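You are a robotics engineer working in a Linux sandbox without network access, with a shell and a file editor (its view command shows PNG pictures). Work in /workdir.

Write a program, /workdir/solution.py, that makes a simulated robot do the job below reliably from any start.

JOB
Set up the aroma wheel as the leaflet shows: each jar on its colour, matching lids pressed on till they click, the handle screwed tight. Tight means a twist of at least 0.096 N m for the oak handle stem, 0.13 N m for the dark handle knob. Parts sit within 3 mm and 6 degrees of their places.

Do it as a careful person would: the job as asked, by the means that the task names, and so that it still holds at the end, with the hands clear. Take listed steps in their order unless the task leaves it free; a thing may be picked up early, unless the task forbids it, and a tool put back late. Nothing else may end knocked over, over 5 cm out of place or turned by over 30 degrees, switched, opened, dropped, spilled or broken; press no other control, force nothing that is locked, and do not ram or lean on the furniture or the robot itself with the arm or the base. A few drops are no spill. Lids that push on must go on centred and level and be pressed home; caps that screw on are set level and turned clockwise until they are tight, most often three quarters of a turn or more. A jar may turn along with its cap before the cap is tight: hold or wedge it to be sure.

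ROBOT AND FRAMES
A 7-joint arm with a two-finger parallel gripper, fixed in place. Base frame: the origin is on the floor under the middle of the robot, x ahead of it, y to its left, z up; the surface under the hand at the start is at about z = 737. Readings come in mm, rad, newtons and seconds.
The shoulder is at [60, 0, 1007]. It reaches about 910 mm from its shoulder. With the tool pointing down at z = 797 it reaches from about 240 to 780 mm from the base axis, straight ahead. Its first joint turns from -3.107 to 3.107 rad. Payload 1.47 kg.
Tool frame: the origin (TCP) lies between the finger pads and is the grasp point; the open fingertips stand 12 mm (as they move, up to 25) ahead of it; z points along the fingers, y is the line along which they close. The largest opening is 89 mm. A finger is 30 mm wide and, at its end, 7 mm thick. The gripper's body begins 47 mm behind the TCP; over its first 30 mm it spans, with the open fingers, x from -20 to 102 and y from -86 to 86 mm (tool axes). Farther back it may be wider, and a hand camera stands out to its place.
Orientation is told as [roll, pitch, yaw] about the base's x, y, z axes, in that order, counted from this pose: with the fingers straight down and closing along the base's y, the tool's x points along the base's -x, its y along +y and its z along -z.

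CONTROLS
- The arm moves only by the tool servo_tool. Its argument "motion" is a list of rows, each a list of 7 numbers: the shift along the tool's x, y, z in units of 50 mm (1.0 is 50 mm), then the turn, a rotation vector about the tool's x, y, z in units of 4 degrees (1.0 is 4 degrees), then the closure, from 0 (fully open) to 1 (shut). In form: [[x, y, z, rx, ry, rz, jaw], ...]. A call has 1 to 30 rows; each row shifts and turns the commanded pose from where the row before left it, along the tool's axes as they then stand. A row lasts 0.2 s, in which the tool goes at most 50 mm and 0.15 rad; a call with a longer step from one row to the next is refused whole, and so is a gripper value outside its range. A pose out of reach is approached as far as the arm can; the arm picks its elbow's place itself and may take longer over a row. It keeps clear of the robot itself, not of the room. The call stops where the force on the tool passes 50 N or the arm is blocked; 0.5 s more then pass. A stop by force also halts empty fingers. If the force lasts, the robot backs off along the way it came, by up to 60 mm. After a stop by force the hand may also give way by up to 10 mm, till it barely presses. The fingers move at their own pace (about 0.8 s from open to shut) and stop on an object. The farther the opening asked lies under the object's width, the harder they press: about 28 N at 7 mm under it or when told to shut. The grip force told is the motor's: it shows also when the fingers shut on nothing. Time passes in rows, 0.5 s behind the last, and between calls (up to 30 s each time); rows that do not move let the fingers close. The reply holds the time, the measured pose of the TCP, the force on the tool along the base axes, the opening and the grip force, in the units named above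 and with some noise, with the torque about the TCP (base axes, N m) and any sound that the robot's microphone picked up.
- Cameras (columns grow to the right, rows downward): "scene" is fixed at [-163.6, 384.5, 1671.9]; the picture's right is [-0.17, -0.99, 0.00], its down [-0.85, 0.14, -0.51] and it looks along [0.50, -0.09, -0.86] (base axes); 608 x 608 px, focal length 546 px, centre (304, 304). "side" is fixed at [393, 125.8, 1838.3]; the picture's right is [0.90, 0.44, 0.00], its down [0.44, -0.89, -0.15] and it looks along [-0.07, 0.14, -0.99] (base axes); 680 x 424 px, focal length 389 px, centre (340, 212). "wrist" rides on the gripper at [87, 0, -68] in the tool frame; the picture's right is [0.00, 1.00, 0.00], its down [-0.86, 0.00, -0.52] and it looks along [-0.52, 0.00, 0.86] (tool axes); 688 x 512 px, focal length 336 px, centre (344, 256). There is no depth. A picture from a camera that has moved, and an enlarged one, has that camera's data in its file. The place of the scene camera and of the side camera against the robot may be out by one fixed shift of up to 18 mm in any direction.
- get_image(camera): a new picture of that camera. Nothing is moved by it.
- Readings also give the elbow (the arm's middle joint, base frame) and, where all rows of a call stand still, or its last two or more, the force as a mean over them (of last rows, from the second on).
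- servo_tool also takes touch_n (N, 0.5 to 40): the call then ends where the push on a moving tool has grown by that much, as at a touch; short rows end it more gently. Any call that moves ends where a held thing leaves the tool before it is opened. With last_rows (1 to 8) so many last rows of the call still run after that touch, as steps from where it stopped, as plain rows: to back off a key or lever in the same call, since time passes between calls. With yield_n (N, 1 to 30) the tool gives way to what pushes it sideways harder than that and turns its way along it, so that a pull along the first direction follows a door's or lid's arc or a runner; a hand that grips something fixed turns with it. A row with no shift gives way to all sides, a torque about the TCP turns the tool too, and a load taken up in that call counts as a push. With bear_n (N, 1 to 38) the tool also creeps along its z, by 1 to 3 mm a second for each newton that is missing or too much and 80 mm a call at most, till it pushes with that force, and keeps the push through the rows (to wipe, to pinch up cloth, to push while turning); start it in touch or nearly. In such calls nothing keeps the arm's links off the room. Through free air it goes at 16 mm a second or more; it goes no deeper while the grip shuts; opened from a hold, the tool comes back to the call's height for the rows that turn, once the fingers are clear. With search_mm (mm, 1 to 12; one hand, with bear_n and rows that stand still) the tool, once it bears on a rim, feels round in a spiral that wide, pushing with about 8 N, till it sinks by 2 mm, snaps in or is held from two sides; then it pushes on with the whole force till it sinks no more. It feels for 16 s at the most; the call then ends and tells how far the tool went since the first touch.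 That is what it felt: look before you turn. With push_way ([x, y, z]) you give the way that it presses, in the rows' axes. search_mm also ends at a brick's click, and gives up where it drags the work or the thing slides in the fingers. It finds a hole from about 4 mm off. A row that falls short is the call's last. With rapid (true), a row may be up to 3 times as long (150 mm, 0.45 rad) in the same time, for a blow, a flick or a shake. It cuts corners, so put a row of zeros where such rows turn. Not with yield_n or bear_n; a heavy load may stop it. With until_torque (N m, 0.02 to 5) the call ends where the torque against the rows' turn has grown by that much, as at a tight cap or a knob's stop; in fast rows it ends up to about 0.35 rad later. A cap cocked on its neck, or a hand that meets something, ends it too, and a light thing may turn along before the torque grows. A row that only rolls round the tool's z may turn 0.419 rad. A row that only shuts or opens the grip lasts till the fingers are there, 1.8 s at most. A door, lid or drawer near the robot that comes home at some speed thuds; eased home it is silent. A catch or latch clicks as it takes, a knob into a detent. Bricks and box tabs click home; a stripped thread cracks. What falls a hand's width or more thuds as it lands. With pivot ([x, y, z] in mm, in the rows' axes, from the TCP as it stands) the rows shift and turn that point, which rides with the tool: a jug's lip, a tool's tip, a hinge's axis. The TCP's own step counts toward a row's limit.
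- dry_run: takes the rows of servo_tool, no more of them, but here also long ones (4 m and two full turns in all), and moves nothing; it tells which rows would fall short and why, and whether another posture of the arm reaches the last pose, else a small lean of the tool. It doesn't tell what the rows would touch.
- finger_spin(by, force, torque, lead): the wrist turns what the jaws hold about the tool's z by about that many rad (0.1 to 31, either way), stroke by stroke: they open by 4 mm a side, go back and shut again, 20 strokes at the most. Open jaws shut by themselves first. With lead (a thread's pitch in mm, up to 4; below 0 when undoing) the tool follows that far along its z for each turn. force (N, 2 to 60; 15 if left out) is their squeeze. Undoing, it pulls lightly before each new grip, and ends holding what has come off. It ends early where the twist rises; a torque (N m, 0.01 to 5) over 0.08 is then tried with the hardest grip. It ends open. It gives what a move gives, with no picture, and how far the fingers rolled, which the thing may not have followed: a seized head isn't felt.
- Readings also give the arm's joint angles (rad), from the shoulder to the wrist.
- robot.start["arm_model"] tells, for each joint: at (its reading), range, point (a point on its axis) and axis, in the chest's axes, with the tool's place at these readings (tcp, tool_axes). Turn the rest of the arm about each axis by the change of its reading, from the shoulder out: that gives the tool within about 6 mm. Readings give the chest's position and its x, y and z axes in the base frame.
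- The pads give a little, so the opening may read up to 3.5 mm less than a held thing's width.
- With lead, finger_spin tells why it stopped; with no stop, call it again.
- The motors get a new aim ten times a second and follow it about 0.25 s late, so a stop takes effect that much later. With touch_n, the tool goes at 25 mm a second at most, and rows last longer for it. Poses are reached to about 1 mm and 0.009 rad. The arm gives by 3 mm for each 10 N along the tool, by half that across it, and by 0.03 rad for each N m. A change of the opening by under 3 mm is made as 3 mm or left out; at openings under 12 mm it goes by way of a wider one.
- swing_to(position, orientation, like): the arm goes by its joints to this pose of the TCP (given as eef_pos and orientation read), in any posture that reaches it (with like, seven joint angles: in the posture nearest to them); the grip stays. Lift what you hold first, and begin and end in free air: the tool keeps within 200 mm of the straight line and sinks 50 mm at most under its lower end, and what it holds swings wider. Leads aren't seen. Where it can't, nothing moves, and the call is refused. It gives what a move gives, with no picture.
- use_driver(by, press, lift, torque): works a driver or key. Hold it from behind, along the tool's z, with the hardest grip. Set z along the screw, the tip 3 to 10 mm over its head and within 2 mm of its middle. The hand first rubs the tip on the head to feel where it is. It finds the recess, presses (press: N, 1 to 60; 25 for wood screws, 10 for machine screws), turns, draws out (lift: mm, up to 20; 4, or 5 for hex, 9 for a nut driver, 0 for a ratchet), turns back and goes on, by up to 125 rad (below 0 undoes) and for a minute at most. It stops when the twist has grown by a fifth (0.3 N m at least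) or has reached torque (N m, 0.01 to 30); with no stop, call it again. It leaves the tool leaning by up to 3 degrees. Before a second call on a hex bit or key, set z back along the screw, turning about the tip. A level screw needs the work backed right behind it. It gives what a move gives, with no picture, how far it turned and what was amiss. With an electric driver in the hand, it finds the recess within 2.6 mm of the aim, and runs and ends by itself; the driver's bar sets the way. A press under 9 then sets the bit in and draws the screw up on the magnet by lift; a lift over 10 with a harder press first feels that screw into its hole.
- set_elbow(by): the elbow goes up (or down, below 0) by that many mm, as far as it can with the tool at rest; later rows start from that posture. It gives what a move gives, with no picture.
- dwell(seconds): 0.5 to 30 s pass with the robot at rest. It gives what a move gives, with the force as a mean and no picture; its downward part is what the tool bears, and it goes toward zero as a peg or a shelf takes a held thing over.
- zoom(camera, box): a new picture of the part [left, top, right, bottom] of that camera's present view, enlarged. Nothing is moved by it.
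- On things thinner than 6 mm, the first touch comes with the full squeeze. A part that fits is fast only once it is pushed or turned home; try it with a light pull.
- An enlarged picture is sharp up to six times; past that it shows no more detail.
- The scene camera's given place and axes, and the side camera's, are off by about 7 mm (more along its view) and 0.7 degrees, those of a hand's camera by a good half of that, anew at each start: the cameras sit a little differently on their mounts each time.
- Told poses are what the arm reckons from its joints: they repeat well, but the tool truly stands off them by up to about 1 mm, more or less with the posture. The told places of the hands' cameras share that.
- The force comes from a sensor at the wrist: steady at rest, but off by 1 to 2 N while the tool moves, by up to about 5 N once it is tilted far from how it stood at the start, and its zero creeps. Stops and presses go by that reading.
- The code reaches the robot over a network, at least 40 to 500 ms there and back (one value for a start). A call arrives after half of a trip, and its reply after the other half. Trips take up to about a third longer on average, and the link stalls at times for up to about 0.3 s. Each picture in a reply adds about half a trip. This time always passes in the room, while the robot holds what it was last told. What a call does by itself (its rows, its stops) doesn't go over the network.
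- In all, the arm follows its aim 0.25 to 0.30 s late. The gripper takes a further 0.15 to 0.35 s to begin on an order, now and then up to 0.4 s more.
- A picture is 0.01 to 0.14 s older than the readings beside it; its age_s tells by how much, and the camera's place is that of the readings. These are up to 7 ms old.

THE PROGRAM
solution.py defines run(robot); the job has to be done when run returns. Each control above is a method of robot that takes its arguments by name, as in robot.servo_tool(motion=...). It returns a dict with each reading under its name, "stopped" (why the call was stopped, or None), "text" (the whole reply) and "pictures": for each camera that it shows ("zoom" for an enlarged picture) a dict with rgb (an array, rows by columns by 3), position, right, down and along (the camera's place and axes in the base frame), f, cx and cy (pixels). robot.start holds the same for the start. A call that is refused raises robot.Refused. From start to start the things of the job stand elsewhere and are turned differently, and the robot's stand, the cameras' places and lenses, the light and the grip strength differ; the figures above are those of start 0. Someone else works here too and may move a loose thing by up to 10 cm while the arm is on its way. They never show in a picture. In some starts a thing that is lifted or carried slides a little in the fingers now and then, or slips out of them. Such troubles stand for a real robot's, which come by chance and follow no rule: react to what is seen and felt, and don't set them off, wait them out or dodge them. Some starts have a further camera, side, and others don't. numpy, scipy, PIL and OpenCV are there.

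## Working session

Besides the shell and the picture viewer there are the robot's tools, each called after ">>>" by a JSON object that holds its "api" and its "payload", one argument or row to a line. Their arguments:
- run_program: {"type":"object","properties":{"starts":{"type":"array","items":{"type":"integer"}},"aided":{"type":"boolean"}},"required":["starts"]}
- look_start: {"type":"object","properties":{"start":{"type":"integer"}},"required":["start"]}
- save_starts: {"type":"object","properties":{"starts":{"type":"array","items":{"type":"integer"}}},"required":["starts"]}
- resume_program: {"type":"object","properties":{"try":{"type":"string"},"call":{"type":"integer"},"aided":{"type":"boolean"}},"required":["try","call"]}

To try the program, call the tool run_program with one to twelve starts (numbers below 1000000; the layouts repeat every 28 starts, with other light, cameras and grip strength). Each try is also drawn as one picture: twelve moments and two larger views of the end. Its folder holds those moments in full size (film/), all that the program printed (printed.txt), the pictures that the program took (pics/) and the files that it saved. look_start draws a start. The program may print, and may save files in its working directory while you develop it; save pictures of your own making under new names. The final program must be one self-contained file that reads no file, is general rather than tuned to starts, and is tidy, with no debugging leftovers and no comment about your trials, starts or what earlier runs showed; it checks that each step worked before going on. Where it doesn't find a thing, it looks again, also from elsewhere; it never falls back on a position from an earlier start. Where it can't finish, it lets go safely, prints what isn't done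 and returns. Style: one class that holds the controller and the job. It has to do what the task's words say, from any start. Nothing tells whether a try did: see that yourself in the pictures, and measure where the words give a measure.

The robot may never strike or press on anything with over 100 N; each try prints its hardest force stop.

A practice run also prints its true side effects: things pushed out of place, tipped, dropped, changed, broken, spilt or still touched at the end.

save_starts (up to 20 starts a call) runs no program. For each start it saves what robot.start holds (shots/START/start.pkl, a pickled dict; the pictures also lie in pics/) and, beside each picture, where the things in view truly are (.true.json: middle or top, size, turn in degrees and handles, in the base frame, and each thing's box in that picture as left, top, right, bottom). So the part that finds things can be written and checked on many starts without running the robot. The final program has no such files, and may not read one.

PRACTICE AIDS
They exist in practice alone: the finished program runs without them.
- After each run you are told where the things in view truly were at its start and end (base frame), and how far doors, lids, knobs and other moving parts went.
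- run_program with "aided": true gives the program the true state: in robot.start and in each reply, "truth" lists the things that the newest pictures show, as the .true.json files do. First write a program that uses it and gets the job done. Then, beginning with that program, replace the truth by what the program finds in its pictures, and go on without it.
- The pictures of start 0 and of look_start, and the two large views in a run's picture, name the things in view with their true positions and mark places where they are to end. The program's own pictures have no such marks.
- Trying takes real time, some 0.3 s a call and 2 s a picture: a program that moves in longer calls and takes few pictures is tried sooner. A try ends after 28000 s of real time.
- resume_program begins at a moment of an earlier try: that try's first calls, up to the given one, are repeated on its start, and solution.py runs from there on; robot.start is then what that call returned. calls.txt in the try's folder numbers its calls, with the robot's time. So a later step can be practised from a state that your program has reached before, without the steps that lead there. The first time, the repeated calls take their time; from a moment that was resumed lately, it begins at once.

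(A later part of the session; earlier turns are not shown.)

```bash
cd /workdir && wc -l dev/p*.py && cat dev/p0_head.py
```

```text
  235 dev/p0_head.py
  160 dev/p1_motion.py
  206 dev/p2_vision.py
  388 dev/p3_parts.py
  319 dev/p4_plan.py
  301 dev/p5_job.py
   22 dev/prof.py
   25 dev/prof2.py
 1656 total
"""Sets up the aroma wheel in the leaflet's order: stem, collar, knob, the jars, the lids.

Lengths are in mm, angles in rad, forces in N and torques in N m, in the robot's base frame.
"""
from contextlib import suppress
from functools import lru_cache
from itertools import product
from types import SimpleNamespace

import cv2
import numpy as np
from scipy.ndimage import maximum_filter1d, uniform_filter
from scipy.optimize import least_squares
from scipy.spatial import ConvexHull
from scipy.spatial.transform import Rotation

UP = np.array([0.0, 0.0, 1.0])

# The robot.
SHOULDER = np.array([60.0, 0.0, 1007.0])
NOMINAL_TABLE = 737.0
FULL_OPENING, NARROW_OPENING = 88.7, 14.0
UPPER_ARM, FOREARM, FOREARM_CRANK, WRIST_OFFSET, HAND_LENGTH = 297.7, 351.2, 0.2225, 76.0, 247.0
REST_JOINTS = (-0.17, 0.0, 1.95, 0.0, 1.36, 0.0)
MAX_STRETCH, ROLL_LIMIT, LINK_RADIUS = 638.0, 2.8, 70.0
MAST_BEARING = 1.93
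CRUISE_HEIGHT, CRUISE_ROOM = 68.0, 17.0
ARM_STIFFNESS = 1.7
CAMERA_PLACE = np.array([87.0, 0.0, -68.5])
CAMERA_AXIS = np.array([-0.517, 0.0, 0.856])

# The wheel. SECTORS runs anticlockwise from the wheel's zero direction.
SECTORS = ("orange", "pink", "red", "purple", "blue", "white", "yellow", "green")
LEAFLET_ORDER = ("pink", "orange", "green", "yellow", "white", "blue", "purple", "red")
WHEEL_RADIUS, WHEEL_HEIGHT, WHEEL_MAP_REACH = 118.0, 19.0, 124.0
PRINT_INNER, PRINT_OUTER = 35.8, 114.3
SEAT_CIRCLE, SEAT_RADIUS, SEAT_HEIGHT = 72.0, 20.0, 9.0
PAINT = {"orange": (190, 105, 40), "pink": (200, 125, 155), "red": (160, 35, 35), "purple": (85, 45, 125),
         "blue": (45, 85, 175), "white": (190, 190, 185), "yellow": (195, 165, 40), "green": (60, 135, 55)}

# The parts: convex pieces given as (radius, height) profiles round an axis that starts at the foot.
SHAPES = {
    "jar": (((15, 0), (16, 1.6), (16, 39), (15, 40.3)), ((11.7, 40.3), (11.7, 47.5), (10.3, 50))),
    "lid": (((16.4, 0), (17, 0.9), (17, 14), (16, 16)),),
    "closed jar": (((15, 0), (16.5, 1.6), (16.5, 56), (16, 58)),),
    "collar": (((21.3, 0), (22, 0.9), (22, 7.4), (21, 9)),),
    "knob": (((14, 0), (16, 1.5), (16, 19.5), (14.5, 25.2), (11.3, 29), (6, 31.5)),),
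    "stem": (((10.5, 0), (12.3, 1.5), (12.3, 74.7), (10.5, 75.7)), ((3.8, 75.7), (3.8, 95.3), (2.5, 97))),
}
TOP_RINGS = {"jar": (10.3, 8.6), "lid": (16.0,), "closed jar": (16.0,), "collar": (21.0, 5.9), "knob": (), "stem": ()}

# Heights over a part's foot: of the fingertips when it stands, and of the grip when it lies.
GRIP_LEVELS = {"stem": 42.0, "collar": 1.0, "knob": 4.0, "jar": 20.0, "lid": 2.5, "closed jar": 30.0}
LYING_GRIP_LEVELS = {"stem": 52.0, "collar": 4.5, "knob": 13.0, "jar": 26.0, "lid": 8.0, "closed jar": 40.0}

# Where a part's foot ends (over the table; a lid's over its jar's foot), and from how far above that
# it starts to enter its place and has to be screwed or pressed.
HANDLE_LEVELS = {"stem": 22.3, "collar": 98.4, "knob": 107.4}
LID_LEVEL = 42.0
ENTRY_DEPTHS = {"stem": 15.0, "collar": 21.0, "knob": 12.0, "jar": 12.0, "lid": 8.0, "closed jar": 12.0}
FASTENING_DEPTHS = {"stem": 6.2, "collar": 0.0, "knob": 7.5, "jar": 0.0, "lid": 1.5, "closed jar": 0.0}
TIGHT = {"stem": 0.096, "knob": 0.13}
TIGHT_MARGIN, THREAD_PITCH, HARDEST_PRESS = 1.5, 1.25, 40.0

# The leaflet, an A3 sheet that leans back on its stand.
LEAFLET_WIDTH, LEAFLET_LENGTH, LEAFLET_SLOPE = 420.0, 300.0, np.radians(60)

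# Colours, once a picture is balanced so that the table's wood has the colour WOOD:
# name -> (least and greatest hue in degrees, least and greatest saturation), counted from NEUTRAL.
WOOD = np.array([140, 128, 92], dtype=np.float32)
NEUTRAL = np.array([-0.005, 0.035], dtype=np.float32)
HUES = {"pink": (-27, 42, 0.07, 0.225), "red": (14, 43, 0.21, 1), "orange": (43, 63, 0.22, 1),
        "yellow": (70, 100, 0.18, 1), "green": (108, 175, 0.09, 1), "blue": (-135, -86, 0.07, 1),
        "purple": (-86, -24, 0.07, 1), "brass": (60, 90, 0.18, 1), "oak": (45, 72, 0.07, 0.27)}

# A sighting's merit adds up how well colour and edges fit. Viewpoints are (to the left, short of the place).
PLAIN_MERIT = 1.47
PROFILE_PITCH, PROFILE_HALF = 0.1, 120
WHEEL_VIEWPOINTS = ((-230, -40), (-110, 130), (0, 50), (110, 130), (230, -40))


def wrap(angle):
    return (angle + np.pi) % (2 * np.pi) - np.pi


def unit(vector):
    return vector / np.maximum(np.linalg.norm(vector, axis=-1, keepdims=True), 1e-9)


def level(angle):
    """The horizontal unit vector(s) at that angle from the base's x."""
    return np.stack([np.cos(angle), np.sin(angle), np.zeros_like(angle, dtype=float)], axis=-1)


def bearing(vector):
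    return np.arctan2(vector[1], vector[0])


def span(vector):
    """Horizontal length."""
    return np.linalg.norm(np.asarray(vector)[..., :2], axis=-1)


def turn(rotation_vector):
    return Rotation.from_rotvec(rotation_vector).as_matrix()


def turn_between(first, second):
    """The rotation vector that takes one unit vector to another by the shortest way."""
    axis = np.cross(first, second)
    return unit(axis) * np.arctan2(np.linalg.norm(axis), first @ second)


def hand_axes(heading, lean=0.0):
    """Tool axes with the camera on the side `heading` and the fingers pointing toward that side by `lean`."""
    x = level(heading) * np.cos(lean) + UP * np.sin(lean)
    z = level(heading) * np.sin(lean) - UP * np.cos(lean)
    return np.column_stack([x, np.cross(z, x), z])


def radius_of(kind):
    return max(radius for radius, _ in SHAPES[kind][0])


def height_of(kind):
    return SHAPES[kind][-1][-1][1]


def breadth(kind, axis, direction):
    """How broad a part with that axis is along the direction."""
    return 2 * radius_of(kind) * np.linalg.norm(np.cross(axis, direction)) + height_of(kind) * abs(axis @ direction)


def middle_of(kind, foot, axis):
    return foot + axis * height_of(kind) / 2


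def stands(axis):
    """Whether a part with that axis stands on one of its ends."""
    return abs(axis[2]) > 0.97


def across(axis, angles):
    """Unit vectors square to the axis, at these angles round it."""
    first = unit(np.cross(axis, [1.0, 0.0, 0.0] if abs(axis[2]) > 0.7 else UP))
    return np.cos(angles)[:, None] * first + np.sin(angles)[:, None] * np.cross(axis, first)


def tip_ahead(opening):
    """How far the fingertips, which swing on 55 mm links, stand ahead of the TCP."""
    return np.sqrt(55.0 ** 2 - (35.5 - (FULL_OPENING - opening) / 2) ** 2) - 30.0


def hand_boxes(opening):
    """The hand as boxes (low corner, high corner) in the tool frame: finger parts first."""
    half, tip = opening / 2, tip_ahead(opening)
    finger = [((-16, half, tip - 40), (16, half + 7, tip)),
              ((-8, half + 7, tip - 40), (8, half + 14, tip - 8)),
              ((-15, half, -47), (15, half + 18, tip - 39)),
              ((-7, half + 18, -78), (7, 57 + opening / 3, tip - 53))]
    mirrored = [((low[0], -high[1], low[2]), (high[0], -low[1], high[2])) for low, high in finger]
    body = [((-27, -51, -85), (29, 51, -47)), ((-39, -51, -190), (39, 51, -85)),
            ((-57, -17, -120), (-30, 17, -81)), ((73, -16, -100), (108, 16, -64))]
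    return np.array(finger + mirrored + body, dtype=float)


@lru_cache(maxsize=None)
def hand_points(opening):
    """Points all over the hand, in the tool frame."""
    clouds = []
    for index, (low, high) in enumerate(hand_boxes(opening)):
        pitch = 6 if index in (0, 1, 4, 5) else 13
        ticks = [np.linspace(a, b, int((b - a) / pitch) + 2) for a, b in zip(low, high)]
        cloud = np.stack(np.meshgrid(*ticks), axis=-1).reshape(-1, 3)
        clouds.append(cloud[((cloud == low) | (cloud == high)).any(axis=1)])
    return np.vstack(clouds)


def posture(position, axes):
    """The arm's elbow-up posture for a tool pose: its wrist, forearm, last joint, and whether it is easy to take."""
    pointing = axes[:, 2]
    flange = position - pointing * HAND_LENGTH
    inward = offset = turn(turn_between(-UP, pointing)) @ -level(bearing(flange - SHOULDER))
    for _ in range(4):
        wrist = flange + offset * WRIST_OFFSET
        stretch = np.linalg.norm(wrist - SHOULDER)
        out = unit(wrist - SHOULDER)
        cosine = (FOREARM ** 2 + stretch ** 2 - UPPER_ARM ** 2) / (2 * FOREARM * stretch)
        dip = np.arccos(np.clip(cosine, -1, 1)) + FOREARM_CRANK
        forearm = out * np.cos(dip) - unit(UP - out * out[2]) * np.sin(dip)
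        bend = pointing * (forearm @ pointing) - forearm
        offset = unit(bend)
    roll = np.arctan2(-offset @ axes[:, 1], -offset @ axes[:, 0])
    easy = 170 < stretch < MAX_STRETCH and abs(roll) < ROLL_LIMIT and bend @ inward > 0.15
    return SimpleNamespace(flange=flange, wrist=wrist, forearm=forearm, roll=roll, stretch=stretch, easy=easy)


def cylinder_distance(points, foot, axis, radius, height):
    along = (points - foot) @ axis
    radial = np.sqrt(np.maximum(((points - foot) ** 2).sum(axis=-1) - along ** 2, 0)) - radius
    axial = np.abs(along - height / 2) - height / 2
    return np.hypot(np.maximum(radial, 0), np.maximum(axial, 0)) + np.minimum(np.maximum(radial, axial), 0)


def resting_axes(kind):
    """The axes that a part on the table can have: upright, lying and, where its outline tells so, upside down."""
    return [[UP], list(level(np.radians(np.arange(0, 360, 10))))] + [[-UP]] * (kind in ("jar", "knob"))


class AromaWheelJob:
    """The controller and the job."""

    def __init__(self, robot):
        self.robot = robot
        self.clicked = False
        self.read(robot.start)
        self.aim = (self.position, self.axes)
        self.closure = 0.0
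        self.held = None
        self.camera_error = np.zeros(6)
        self.table = NOMINAL_TABLE
        self.hub = np.r_[self.position[:2], self.table]
        self.wheel_yaw = 0.0
        self.wood = self.chroma(WOOD)
        self.wheel_colours = {}
        self.leaflet = None
        self.work_area = None
        self.bounds = np.array([[0.0, 0.0, -np.inf]])
        self.hard_stops = 0
        self.wary = False
        kinds = [("stem", "oak"), ("collar", "brass"), ("knob", "dark")]
        kinds += [(kind, colour) for kind in ("jar", "lid") for colour in LEAFLET_ORDER]
        self.parts = [SimpleNamespace(name=f"{colour} {kind}", kind=kind, colour=colour, step=step, foot=None, axis=UP,
                                      fitted=False) for step, (kind, colour) in enumerate(kinds)]
```

```bash
cd /workdir && cat dev/p3_parts.py
```

```text
    # ------------------------------------------------------------------ colours and outlines

    def learn_wood(self, views):
        """Takes the wood's colour from the table round the wheel."""
        ring = self.hub + level(np.arange(0, 6.28, 0.05))[None] * np.arange(135, 175, 8)[:, None, None]
        colours = [self.sample(view.rgb, pixels)[self.sample(view.clear, pixels) > 0]
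                   for view, pixels in ((view, self.project(view, ring)) for view in views)]
        self.wood = np.median(self.chroma(np.vstack(colours)), axis=0)

    def learn_wheel(self, views):
        """Maps, by the mm in the wheel's own frame, where the bare wheel shows each of the parts' colours."""
        cells = self.grid(UP * WHEEL_HEIGHT, WHEEL_MAP_REACH, 1.0)
        points = self.hub + cells @ turn(UP * self.wheel_yaw).T
        for colour in {part.colour for part in self.parts}:
            shown = np.max([self.sample(self.masks(view)[colour], self.project(view, points)) for view in views], axis=0)
            self.wheel_colours[colour] = cv2.dilate(shown * (span(cells) < WHEEL_MAP_REACH), np.ones((3, 3)))

    def masks(self, view):
        """For each colour name, the pixels that have it once the picture is balanced on the wood round them."""
        if view.masks is None:
            small = cv2.resize(view.rgb, None, fx=0.25, fy=0.25, interpolation=cv2.INTER_AREA)
            on_wood = (np.linalg.norm(self.chroma(small) - self.wood, axis=2) < 0.03).astype(np.float32)
            usual = np.median(small[on_wood > 0], axis=0) if on_wood.any() else WOOD
            on_wood *= small.sum(axis=2) > 0.55 * usual.sum()
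            local = cv2.GaussianBlur(small * on_wood[..., None], (0, 0), 12) + 0.01 * usual
            local /= cv2.GaussianBlur(on_wood, (0, 0), 12)[..., None] + 0.01
            balanced = cv2.GaussianBlur(view.rgb, (0, 0), 0.7) / cv2.resize(local, view.rgb.shape[1::-1]) * WOOD
            chroma, light = self.chroma(balanced), balanced.sum(axis=2) / WOOD.sum()
            tint, off_wood = chroma - NEUTRAL, chroma - self.chroma(WOOD)
            hue, saturation = np.degrees(np.arctan2(tint[..., 1], tint[..., 0])), np.linalg.norm(tint, axis=2)
            masks = {name: (hue > low) & (hue <= high) & (saturation > least) & (saturation < most)
                     for name, (low, high, least, most) in HUES.items()}
            masks["oak"] &= (off_wood @ [1.0, -0.1] > 0.013) & (light > 0.3)
            masks["white"] = (saturation < 0.05) & (light > 0.6)
            masks["dark"] = (light < 0.5) & ((saturation < 0.06) | ((saturation < 0.22) & (hue > -20) & (hue < 75)))
            masks["wood"] = (np.linalg.norm(off_wood, axis=2) < 0.035) & (light > 0.5)
            view.masks = {name: mask.astype(np.uint8) * view.clear for name, mask in masks.items()}
        return view.masks

    def table_map(self, views, cells, name):
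        """For each cell on the table: the share of the views that show the named colour there."""
        shown, seen = np.zeros((2, *cells.shape[:2]), np.float32)
        for view in views:
            pixels = self.project(view, cells)
            shown += self.sample(self.masks(view)[name], pixels)
            seen += self.sample(view.clear, pixels)
        return shown / np.maximum(seen, 1)

    @staticmethod
    def body_points(kind, foot, axis, piece=0, share=1.0):
        """Points on rings round a piece's axis, at that share of its radius and length."""
        radii, heights = np.array(SHAPES[kind][piece], dtype=float).T
        steps = (heights[0] + heights[-1]) / 2 + np.linspace(-0.5, 0.5, 5) * (heights[-1] - heights[0]) * share
        ring = across(axis, np.arange(12) * np.pi / 6) * radii.max() * share
        return (foot + steps[:, None, None] * axis + ring).reshape(-1, 3)

    @staticmethod
    def outline(kind, foot, axis, eye):
        """The part's outline as seen from the eye: points on it, and outward directions square to the sight."""
        spokes = across(axis, np.arange(40) * np.pi / 20)
        side = unit(np.cross(axis, eye - foot))
        front = np.cross(side, axis)
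        outline = []
        for piece in SHAPES[kind]:
            profile = np.array([(0, piece[0][1]), *piece, (0, piece[-1][1])], dtype=float)
            faces = unit(np.diff(profile, axis=0)[:, ::-1] * [1, -1])
            rows = []
            for (radius, height), below, above in zip(piece, faces, faces[1:]):
                points = foot + axis * height + spokes * radius
                facing = [((spokes * face[0] + axis * face[1]) * (eye - points)).sum(axis=1) for face in (below, above)]
                outward = spokes * (below[0] + above[0]) + axis * (below[1] + above[1])
                rows.extend(np.stack([points, np.cross(spokes, axis), outward], axis=1)[facing[0] * facing[1] < 0])
            radius = profile[:, 0].max()
            wall = profile[profile[:, 0] == radius, 1]
            slant = radius / max((eye - foot) @ front, 1e-6)
            if slant < 1:
                for spoke in front * slant + side * np.sqrt(1 - slant ** 2) * [[1], [-1]]:
                    rows.extend([foot + axis * height + spoke * radius, axis, spoke]
                                for height in np.arange(wall.min() + 1, wall.max(), 2.5))
            rows = np.array(rows)
            rays = rows[:, :1] + unit(rows[:, :1] - eye) * np.arange(-90, 90, 2.0)[:, None] - foot
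            for other in (np.array(other).T for other in SHAPES[kind] if other is not piece):
                reach = np.interp(rays @ axis, other[1], other[0], left=0, right=0)
                rows = rows[~(np.linalg.norm(np.cross(rays, axis), axis=2) < reach).any(axis=1)]
            outline.append(rows)
        points, tangents, outward = np.vstack(outline).transpose(1, 0, 2)
        normals = unit(np.cross(tangents, points - eye))
        return points, normals * np.sign((normals * outward).sum(axis=1))[:, None]

    def edge_points(self, kind, foot, axis, eye):
        """The outline and the rings on the part's top, where that shows."""
        points, normals = ([array] for array in self.outline(kind, foot, axis, eye))
        top, spokes = foot + axis * height_of(kind), across(axis, np.arange(24) * np.pi / 12)
        for radius in TOP_RINGS[kind] if axis @ unit(eye - top) > 0.2 else ():
            points.append(top + spokes * radius)
            normals.append(unit(np.cross(np.cross(spokes, axis), points[-1] - eye)))
        return np.vstack(points), np.vstack(normals)

    def edge_profiles(self, view, kind, foot, axis):
        """The part's edge points, their normals, and along each normal how much the picture looks like an edge."""
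        points, normals = self.edge_points(kind, foot, axis, view.origin)
        blur = int(max(4, np.linalg.norm(view.origin - foot) / view.f / PROFILE_PITCH))
        offsets = np.arange(-PROFILE_HALF - blur, PROFILE_HALF + blur + 1) * PROFILE_PITCH
        probes = self.project(view, points[:, None] + normals[:, None] * offsets[:, None])
        rgb, clear = self.sample(view.rgb, probes), self.sample(view.clear, probes)
        look = np.dstack([self.chroma(rgb) * 4, np.log(rgb.sum(axis=2) + 30) * 0.7])
        slope = np.linalg.norm(look[:, 2 * blur:] - look[:, :-2 * blur], axis=2)
        slope *= clear[:, 2 * blur:] * clear[:, :-2 * blur]
        return points, normals, slope ** 2 / (maximum_filter1d(slope, 5 * blur, axis=1) ** 2 + 0.05 ** 2)

    def fit_part(self, views, kind, foot, axis, shifts, turns=(), pivot=None, reach=4.0):
        """Lays the part's edges on the pictures', free along `shifts` and about `turns`: foot, axis, agreement."""
        shifts, turns = np.reshape(shifts, (-1, 3)), np.reshape(turns, (-1, 3))
        pivot = middle_of(kind, foot, axis) if pivot is None else pivot
        for limit in (reach, 1.0):
            points, normals, sharp = map(np.vstack, zip(*(self.edge_profiles(view, kind, foot, axis) for view in views)))
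            effect = np.hstack([normals @ shifts.T, np.cross(points - pivot, normals) @ turns.T / 30])
            ticks = np.linspace(-limit, limit, 17)
            changes = np.stack(np.meshgrid(*[ticks] * effect.shape[1]), axis=-1).reshape(-1, effect.shape[1])
            index = np.clip(np.round(changes @ effect.T / PROFILE_PITCH).astype(int), -PROFILE_HALF, PROFILE_HALF)
            scores = sharp[np.arange(len(points)), index + PROFILE_HALF].mean(axis=1)
            change = changes[scores.argmax()]
            shift, spin = change[:len(shifts)] @ shifts, turn(change[len(shifts):] @ turns / 30)
            foot, axis, pivot = pivot + shift + spin @ (foot - pivot), spin @ axis, pivot + shift
        return foot, axis, scores.max()

    def fit_resting(self, view, kind, foot, axis):
        return self.fit_part([view], kind, foot, axis, np.eye(3)[:2], () if stands(axis) else UP)

    def shares(self, view, points, *names):
        """For each row of points: the share in sight and, of these, the shares with each named colour."""
        pixels = self.project(view, points)
        seen = self.sample(view.clear, pixels).mean(axis=1)
        shown = [self.sample(self.masks(view)[name], pixels).mean(axis=1) for name in names]
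        return [seen, *(np.minimum(1, share / np.maximum(seen, 0.01)) for share in shown)]

    def in_sight(self, view, kind, foot, axis):
        """The share of a part so placed that is in the picture and not behind the hand."""
        return self.shares(view, self.body_points(kind, foot, axis, share=1.2)[None])[0][0]

    def likeness(self, part, views, feet, axis):
        """How well, from 0 to 1, the views show this part with its foot at each of the places."""
        foot = feet.mean(axis=0)
        shifts = (feet - foot)[:, None]
        top = foot + axis * height_of(part.kind)
        total, weights = np.zeros(len(feet)), np.full(len(feet), 1e-12)
        for view in views:
            edge, outward = self.outline(part.kind, foot, axis, view.origin)
            body = np.vstack([self.body_points(part.kind, foot, axis, share=0.6), edge - outward * 2])
            pad_shows = part.kind == "jar" and axis @ unit(view.origin - top) > 0.4
            if pad_shows:
                rays = view.origin - body
                on_top = body + rays * ((top - body) @ axis / (rays @ axis))[:, None]
                body = body[np.linalg.norm(on_top - top, axis=1) > 10.5]
            seen, inside, bare = self.shares(view, body + shifts, part.colour, "wood")
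            _, outside, wood = self.shares(view, edge + outward * 3.5 + shifts, part.colour, "wood")
            inside = np.minimum(1.4 * inside, np.maximum(inside, 1 - bare))
            if pad_shows:
                inside *= 0.4 + 0.6 * self.shares(view, top + across(axis, np.arange(6.0)) * 4 + shifts, "white")[1]
            if part.kind == "stem":
                stud = self.body_points("stem", foot, axis, piece=1, share=0.6)
                inside *= 0.7 + 0.3 * self.shares(view, stud + shifts, "brass")[1]
            weight = (seen > 0.8) / np.linalg.norm(view.origin - foot) ** 3
            total += weight * (inside - outside) * np.minimum(1, wood / 0.35)
            weights += weight
        return total / weights

    def orient(self, part, views, foot, axis):
        """The foot and axis, turned end for end if need be: a lid's foot is hollow, the collar's is its lower face."""
        middle, half = middle_of(part.kind, foot, axis), height_of(part.kind) / 2
        votes = {"collar": axis[2], "lid": 0.01 * axis @ part.axis}.get(part.kind, 0.0)
        self.hollow = []  # DEBUG
        for view in views if part.kind == "lid" else ():
            facing = axis @ unit(view.origin - middle)
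            if abs(facing) > 0.3:
                end = middle + axis * half * np.sign(facing)
                rings = end + across(axis, np.arange(24) * np.pi / 12) * [[[14.3]], [[10.3]]]
                rim, inside = np.log(self.sample(view.rgb, self.project(view, rings)).sum(axis=2) + 10)
                self.hollow += [round(facing, 2), round(float(np.median(np.abs(rim - inside))), 2)]  # DEBUG
                votes += facing * (0.17 - np.median(np.abs(rim - inside)))
        return (foot, axis) if votes >= 0 else (middle + axis * half, -axis)

    # ------------------------------------------------------------------ finding the parts

    def is_vacant(self, points, part):
        """Where the part's middle could be: off the wheel, the leaflet and the other parts."""
        vacant = (span(points - self.hub) > WHEEL_RADIUS + 4) & (self.leaflet_distance(points) > 4)
        for other in self.parts:
            if other is not part and other.foot is not None:
                vacant &= span(points - middle_of(other.kind, other.foot, other.axis)) > 22
        return vacant

    def is_on_wheel(self, kind, foot, axis):
        return span(self.body_points(kind, foot, axis) - self.hub).min() < WHEEL_RADIUS - 4

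    def search(self, part, views, centre, reach, axes):
        """Each likely (score, foot, axis) for the part on the table within `reach` of the centre."""
        half = height_of(part.kind) / 2
        cells = self.grid(np.r_[centre[:2], self.table + breadth(part.kind, axes[0], UP) / 2], reach, 2.5)
        hits, wood = (self.table_map(views, cells, name) for name in (part.colour, "wood"))
        blobs = (uniform_filter(hits, 11) - uniform_filter(hits, 27)) * uniform_filter(wood, 27)
        blobs *= self.is_vacant(cells, part)
        candidates, least = [], max(0.03, 0.15 * blobs.max())
        for _ in range(6):
            if blobs.max() < least:
                break
            near = span(cells - cells[np.unravel_index(blobs.argmax(), blobs.shape)]) < 12 + 0.7 * half
            blobs[near] = 0
            middles = cells[near][self.is_vacant(cells[near], part)]
            poses = []
            for axis in axes:
                scores = self.likeness(part, views, middles - axis * half, axis)
                poses.append((scores.max(), middles[scores.argmax()] - axis * half, axis))
            poses.sort(key=lambda pose: -pose[0])
            candidates += poses[:1] + [pose for pose in poses if pose[2] @ poses[0][2] < 0][:1]
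        return [(score, *pose) for score, *pose in candidates if score > 0.45 and not self.is_on_wheel(part.kind, *pose)]

    def sight(self, part, views, centre, reach, attitudes=None):
        """The best (merit, foot, axis) that the views show for a part on the table; no merit where they show none."""
        best, needed = (0.0, None, None), 1.05
        part.score, part.agree = 0, 0  # DEBUG
        for axes in attitudes or resting_axes(part.kind):
            for score, foot, axis in self.search(part, views, centre, reach, axes):
                nearest = sorted(views, key=lambda view: -self.in_sight(view, part.kind, foot, axis) ** 4
                                 / np.linalg.norm(view.origin - foot))
                for view in nearest[:3]:
                    *pose, agreement = self.fit_resting(view, part.kind, foot, axis)
                    if score + agreement > part.score + part.agree: part.score, part.agree = score, agreement  # DEBUG
                    if (agreement > (0.45 if axis @ part.axis > 0.9 else 0.53) and score + agreement > max(best[0], needed)
                            and self.is_vacant(middle_of(part.kind, *pose), part)):
                        best = (score + agreement, *pose)
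            if best[0] > 1.4:
                break
            needed = max(needed, best[0] + 0.1)
        return best

    def find_again(self, part, view):
        """Finds a part in a near view, resting as it did; one that was just inspected need only cover its place."""
        axes = [part.axis] if stands(part.axis) else level(bearing(part.axis) + np.array([0.0, -0.17, 0.17]))
        merit, foot, axis = self.sight(part, [view], part.foot, 130, [axes])
        body = self.body_points(part.kind, part.foot, part.axis, share=0.7)
        _, coloured, bare = self.shares(view, body[None], part.colour, "wood")
        self.cover = (coloured[0], bare[0])  # DEBUG
        if merit:
            part.foot, part.axis = self.orient(part, [view], foot, axis)
        elif not self.wary or bare[0] - coloured[0] > 0.4:
            part.foot = None
        return part.foot is not None

    def settle(self, part, views):
        """Tells from enlarged views of a part on the table how it rests, and notes its pose, or that it is gone."""
        kind, best = part.kind, (1.1, None, part.axis)
        middle = middle_of(kind, part.foot, part.axis)
        views = [view for view in views if self.in_sight(view, kind, part.foot, part.axis) > 0.9]
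        self.ranking = []  # DEBUG
        self.say("views", len(views))  # DEBUG
        if not views:
            return
        for axis in sum(resting_axes(kind), []):
            cells = self.grid(np.r_[middle[:2], self.table + breadth(kind, axis, UP) / 2], 20, 2.0)
            feet = cells.reshape(-1, 3) - axis * height_of(kind) / 2
            scores = self.likeness(part, views, feet, axis)
            merit, foot = scores.max(), feet[scores > scores.max() - 0.03].mean(axis=0)
            for view in views:
                foot, axis, agreement = self.fit_resting(view, kind, foot, axis)
                merit += 2 * agreement / len(views)
            self.ranking.append((merit, scores.max(), axis))  # DEBUG
            if merit > best[0] and self.is_vacant(middle_of(kind, foot, axis), part):
                best = (merit, foot, axis)
        part.foot, part.axis = best[1:] if best[1] is None else self.orient(part, views, *best[1:])

    def clear_of_parts(self, view):
        """The pixels that show neither the hand nor a part whose place is known."""
        clear = view.clear.copy()
        for part in self.parts:
            if part.foot is not None:
                for piece in range(len(SHAPES[part.kind])):
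                    self.fill(clear, self.project(view, self.body_points(part.kind, part.foot, part.axis, piece, 1.2)), 0)
        if self.held:
            self.fill(clear, self.project(view, self.body_points(self.held.part.kind, *self.held_pose(), share=1.3)), 0)
        return clear

    def stray_view(self, view, colour):
        """A view of the wheel in which the colour counts in full only where neither the wheel nor a known part has it."""
        masks, hidden = self.masks(view), self.clear_of_parts(view) < view.clear
        face = self.cast(view, np.dstack(np.indices(view.clear.shape)[::-1]), self.table + WHEEL_HEIGHT)
        cells = ((face - self.hub) @ turn(UP * self.wheel_yaw))[..., :2] + WHEEL_MAP_REACH
        unsure = hidden | (self.sample(self.wheel_colours[colour], cells) * masks[colour] > 0)
        stray = np.where(unsure, 0.3, masks[colour]).astype(np.float32)
        bare = ((stray == 0) > masks["white"]) * view.clear
        return SimpleNamespace(**{**vars(view), "masks": {**masks, colour: stray, "wood": bare}})

    def guesses_on_wheel(self, part, views):
        """Likely poses (foot, axis) of a part on the wheel: where its colour is out of place, and at its own place."""
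        kind, home = part.kind, self.home(part) + UP * FASTENING_DEPTHS[part.kind]
        layers = [self.grid(self.hub + UP * height, WHEEL_RADIUS + 40, 3.0) for height in np.arange(9, 136, 3.0)]
        votes = [np.mean([self.sample(view.masks[part.colour], self.project(view, layer)) for view in views], axis=0)
                 for layer in layers]
        cells = np.reshape(layers, (-1, 3))[np.argsort(-uniform_filter(votes, 7), axis=None)[:600]]
        strays, at_home = [], [(home, UP)]
        for rise in np.radians(np.arange(-90, 91, 15)):
            for angle in np.linspace(0, 2 * np.pi, int(24 * np.cos(rise)) + 1, endpoint=False):
                axis = level(angle) * np.cos(rise) + UP * np.sin(rise)
                feet = cells - axis * height_of(kind) / 2
                scores = self.likeness(part, views, feet, axis)
                index = next((i for i in np.argsort(-scores)[:20] if self.is_possible(kind, feet[i], axis)), None)
                if index is not None:
                    strays.append((scores[index], feet[index], axis))
                if kind == "jar" and rise >= 0:
                    at_home.append((home + (UP - axis) * height_of(kind) / 2, axis))
        return [pose for _, *pose in sorted(strays, key=lambda stray: -stray[0])[:40]] + at_home

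    def is_possible(self, kind, foot, axis):
        """Whether a part so placed would keep out of the table and the things on it."""
        body = np.vstack([self.body_points(kind, foot, axis), self.body_points(kind, foot, axis, share=0.3)])
        return min(self.room(body).min(), body[:, 2].min() - self.table) > -5

    def find_on_wheel(self, part, views, least):
        """Searches the views for a part that has fallen on the wheel, in any pose, and notes that pose."""
        kind, stray_views = part.kind, [self.stray_view(view, part.colour) for view in views]
        best = (least, None, part.axis)
        part.score, part.agree = 0, 0  # DEBUG
        for foot, axis in self.guesses_on_wheel(part, stray_views):
            body = self.body_points(kind, foot, axis, share=0.8)[None]
            telling = sorted(views, key=lambda view: np.prod(self.shares(view, body, part.colour)))[-4:]
            foot, axis, _ = self.fit_part(telling, kind, foot, axis, np.eye(3), reach=10.0)
            foot, axis, _ = self.fit_part(telling, kind, foot, axis, (), across(axis, np.radians([0, 90])))
            foot, axis, agreement = self.fit_part(telling, kind, foot, axis, np.eye(3), reach=2.0)
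            body = self.body_points(kind, foot, axis, share=0.8)[None]
            cover = np.mean([self.shares(view, body, part.colour)[1] for view in telling])
            score = 0.7 * self.likeness(part, stray_views, foot[None], axis)[0] + 0.3 * cover
            if score + 2 * agreement > part.score + 2 * part.agree and self.is_possible(kind, foot, axis): part.score, part.agree, part.pose = score, agreement, (foot, axis)  # DEBUG
            if score + 2 * agreement > best[0] and cover > 0.45 and self.is_possible(kind, foot, axis):
                best = (score + 2 * agreement, foot, axis)
        part.foot, part.axis = best[1:] if best[1] is None else self.orient(part, views, *best[1:])

    # ------------------------------------------------------------------ the leaflet and the walls

    def find_leaflet(self, views):
        """Finds the leaflet's lower edge as the straight border of paper beyond the wheel."""
        cells = self.grid(self.hub, 600, 3.0)
        paper = self.table_map(views, cells, "white") - self.table_map(views, cells, "wood")
        sideways, away = np.meshgrid(np.arange(-540, 541, 3.0), np.arange(120, 480, 3.0))
        best = -np.inf
        for angle in bearing(self.hub - SHOULDER) + np.arange(-1.2, 1.2, 0.01):
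            points = self.hub + away[..., None] * level(angle) + sideways[..., None] * level(angle + np.pi / 2)
            strip = self.sample(paper, (points - cells[0, 0])[..., :2] / 3)
            border = np.minimum(strip[4:] + strip[3:-1], -strip[:-4] - strip[1:-3])
            score = cv2.blur(border, (int(LEAFLET_WIDTH / 3) + 1, 1))
            if score.max() > best:
                best = score.max()
                self.leaflet = (points[2:-2][np.unravel_index(score.argmax(), score.shape)], level(angle))
        self.say("leaflet", best)  # DEBUG

    def leaflet_distance(self, points):
        """How far the points are from the leaflet and the room under and behind it."""
        middle, back = self.leaflet
        offset = points - middle
        ahead = offset[..., 2] * np.cos(LEAFLET_SLOPE) - offset @ back * np.sin(LEAFLET_SLOPE)
        beside = np.abs(offset @ np.cross(UP, back)) - LEAFLET_WIDTH / 2
        return np.maximum.reduce([ahead, beside, offset[..., 2] - LEAFLET_LENGTH * np.sin(LEAFLET_SLOPE)])

    def find_bounds(self, views):
        """Notes the room that is sure to be free of walls: over the table's wood and from there to the robot."""
        cells = self.grid(self.hub, 800, 5.0)
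        wood = (self.table_map(views, cells, "wood") > 0.4).astype(np.uint8)
        _, labels, boxes, _ = cv2.connectedComponentsWithStats(cv2.morphologyEx(wood, cv2.MORPH_OPEN, np.ones((7, 7))))
        large = boxes[:, cv2.CC_STAT_AREA] > 1000
        points = [cells[(labels > 0) & large[labels]], SHOULDER + level(np.arange(12) * np.pi / 6) * 400]
        self.bounds = ConvexHull(np.vstack(points)[:, :2]).equations

    def wall_room(self, position, axes):
        """How far the hand and wrist stay within the room that is sure to be free of walls and the robot's mast."""
        arm = posture(position, axes)
        joints = np.vstack([position + np.array([[0, 0, -60], [35, 0, -80]]) @ axes.T, arm.flange, arm.wrist])
        from_mast = (MAST_BEARING - bearing((joints - SHOULDER).T).max()) * 300
        return min(from_mast, -(joints[:, :2] @ self.bounds[:, :2].T + self.bounds[:, 2]).max() - LINK_RADIUS)

    def off_the_walls(self, position, axes):
        """The pose, swung round the robot's base toward the wheel as far as the walls call for."""
        while self.wall_room(position, axes) < 0:
            astray = wrap(bearing(self.hub - SHOULDER) - bearing(position - SHOULDER))
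            if abs(astray) < 0.02:
                break
            spin = turn(UP * 0.01 * np.sign(astray))
            position, axes = SHOULDER + spin @ (position - SHOULDER), spin @ axes
        return position, axes
```

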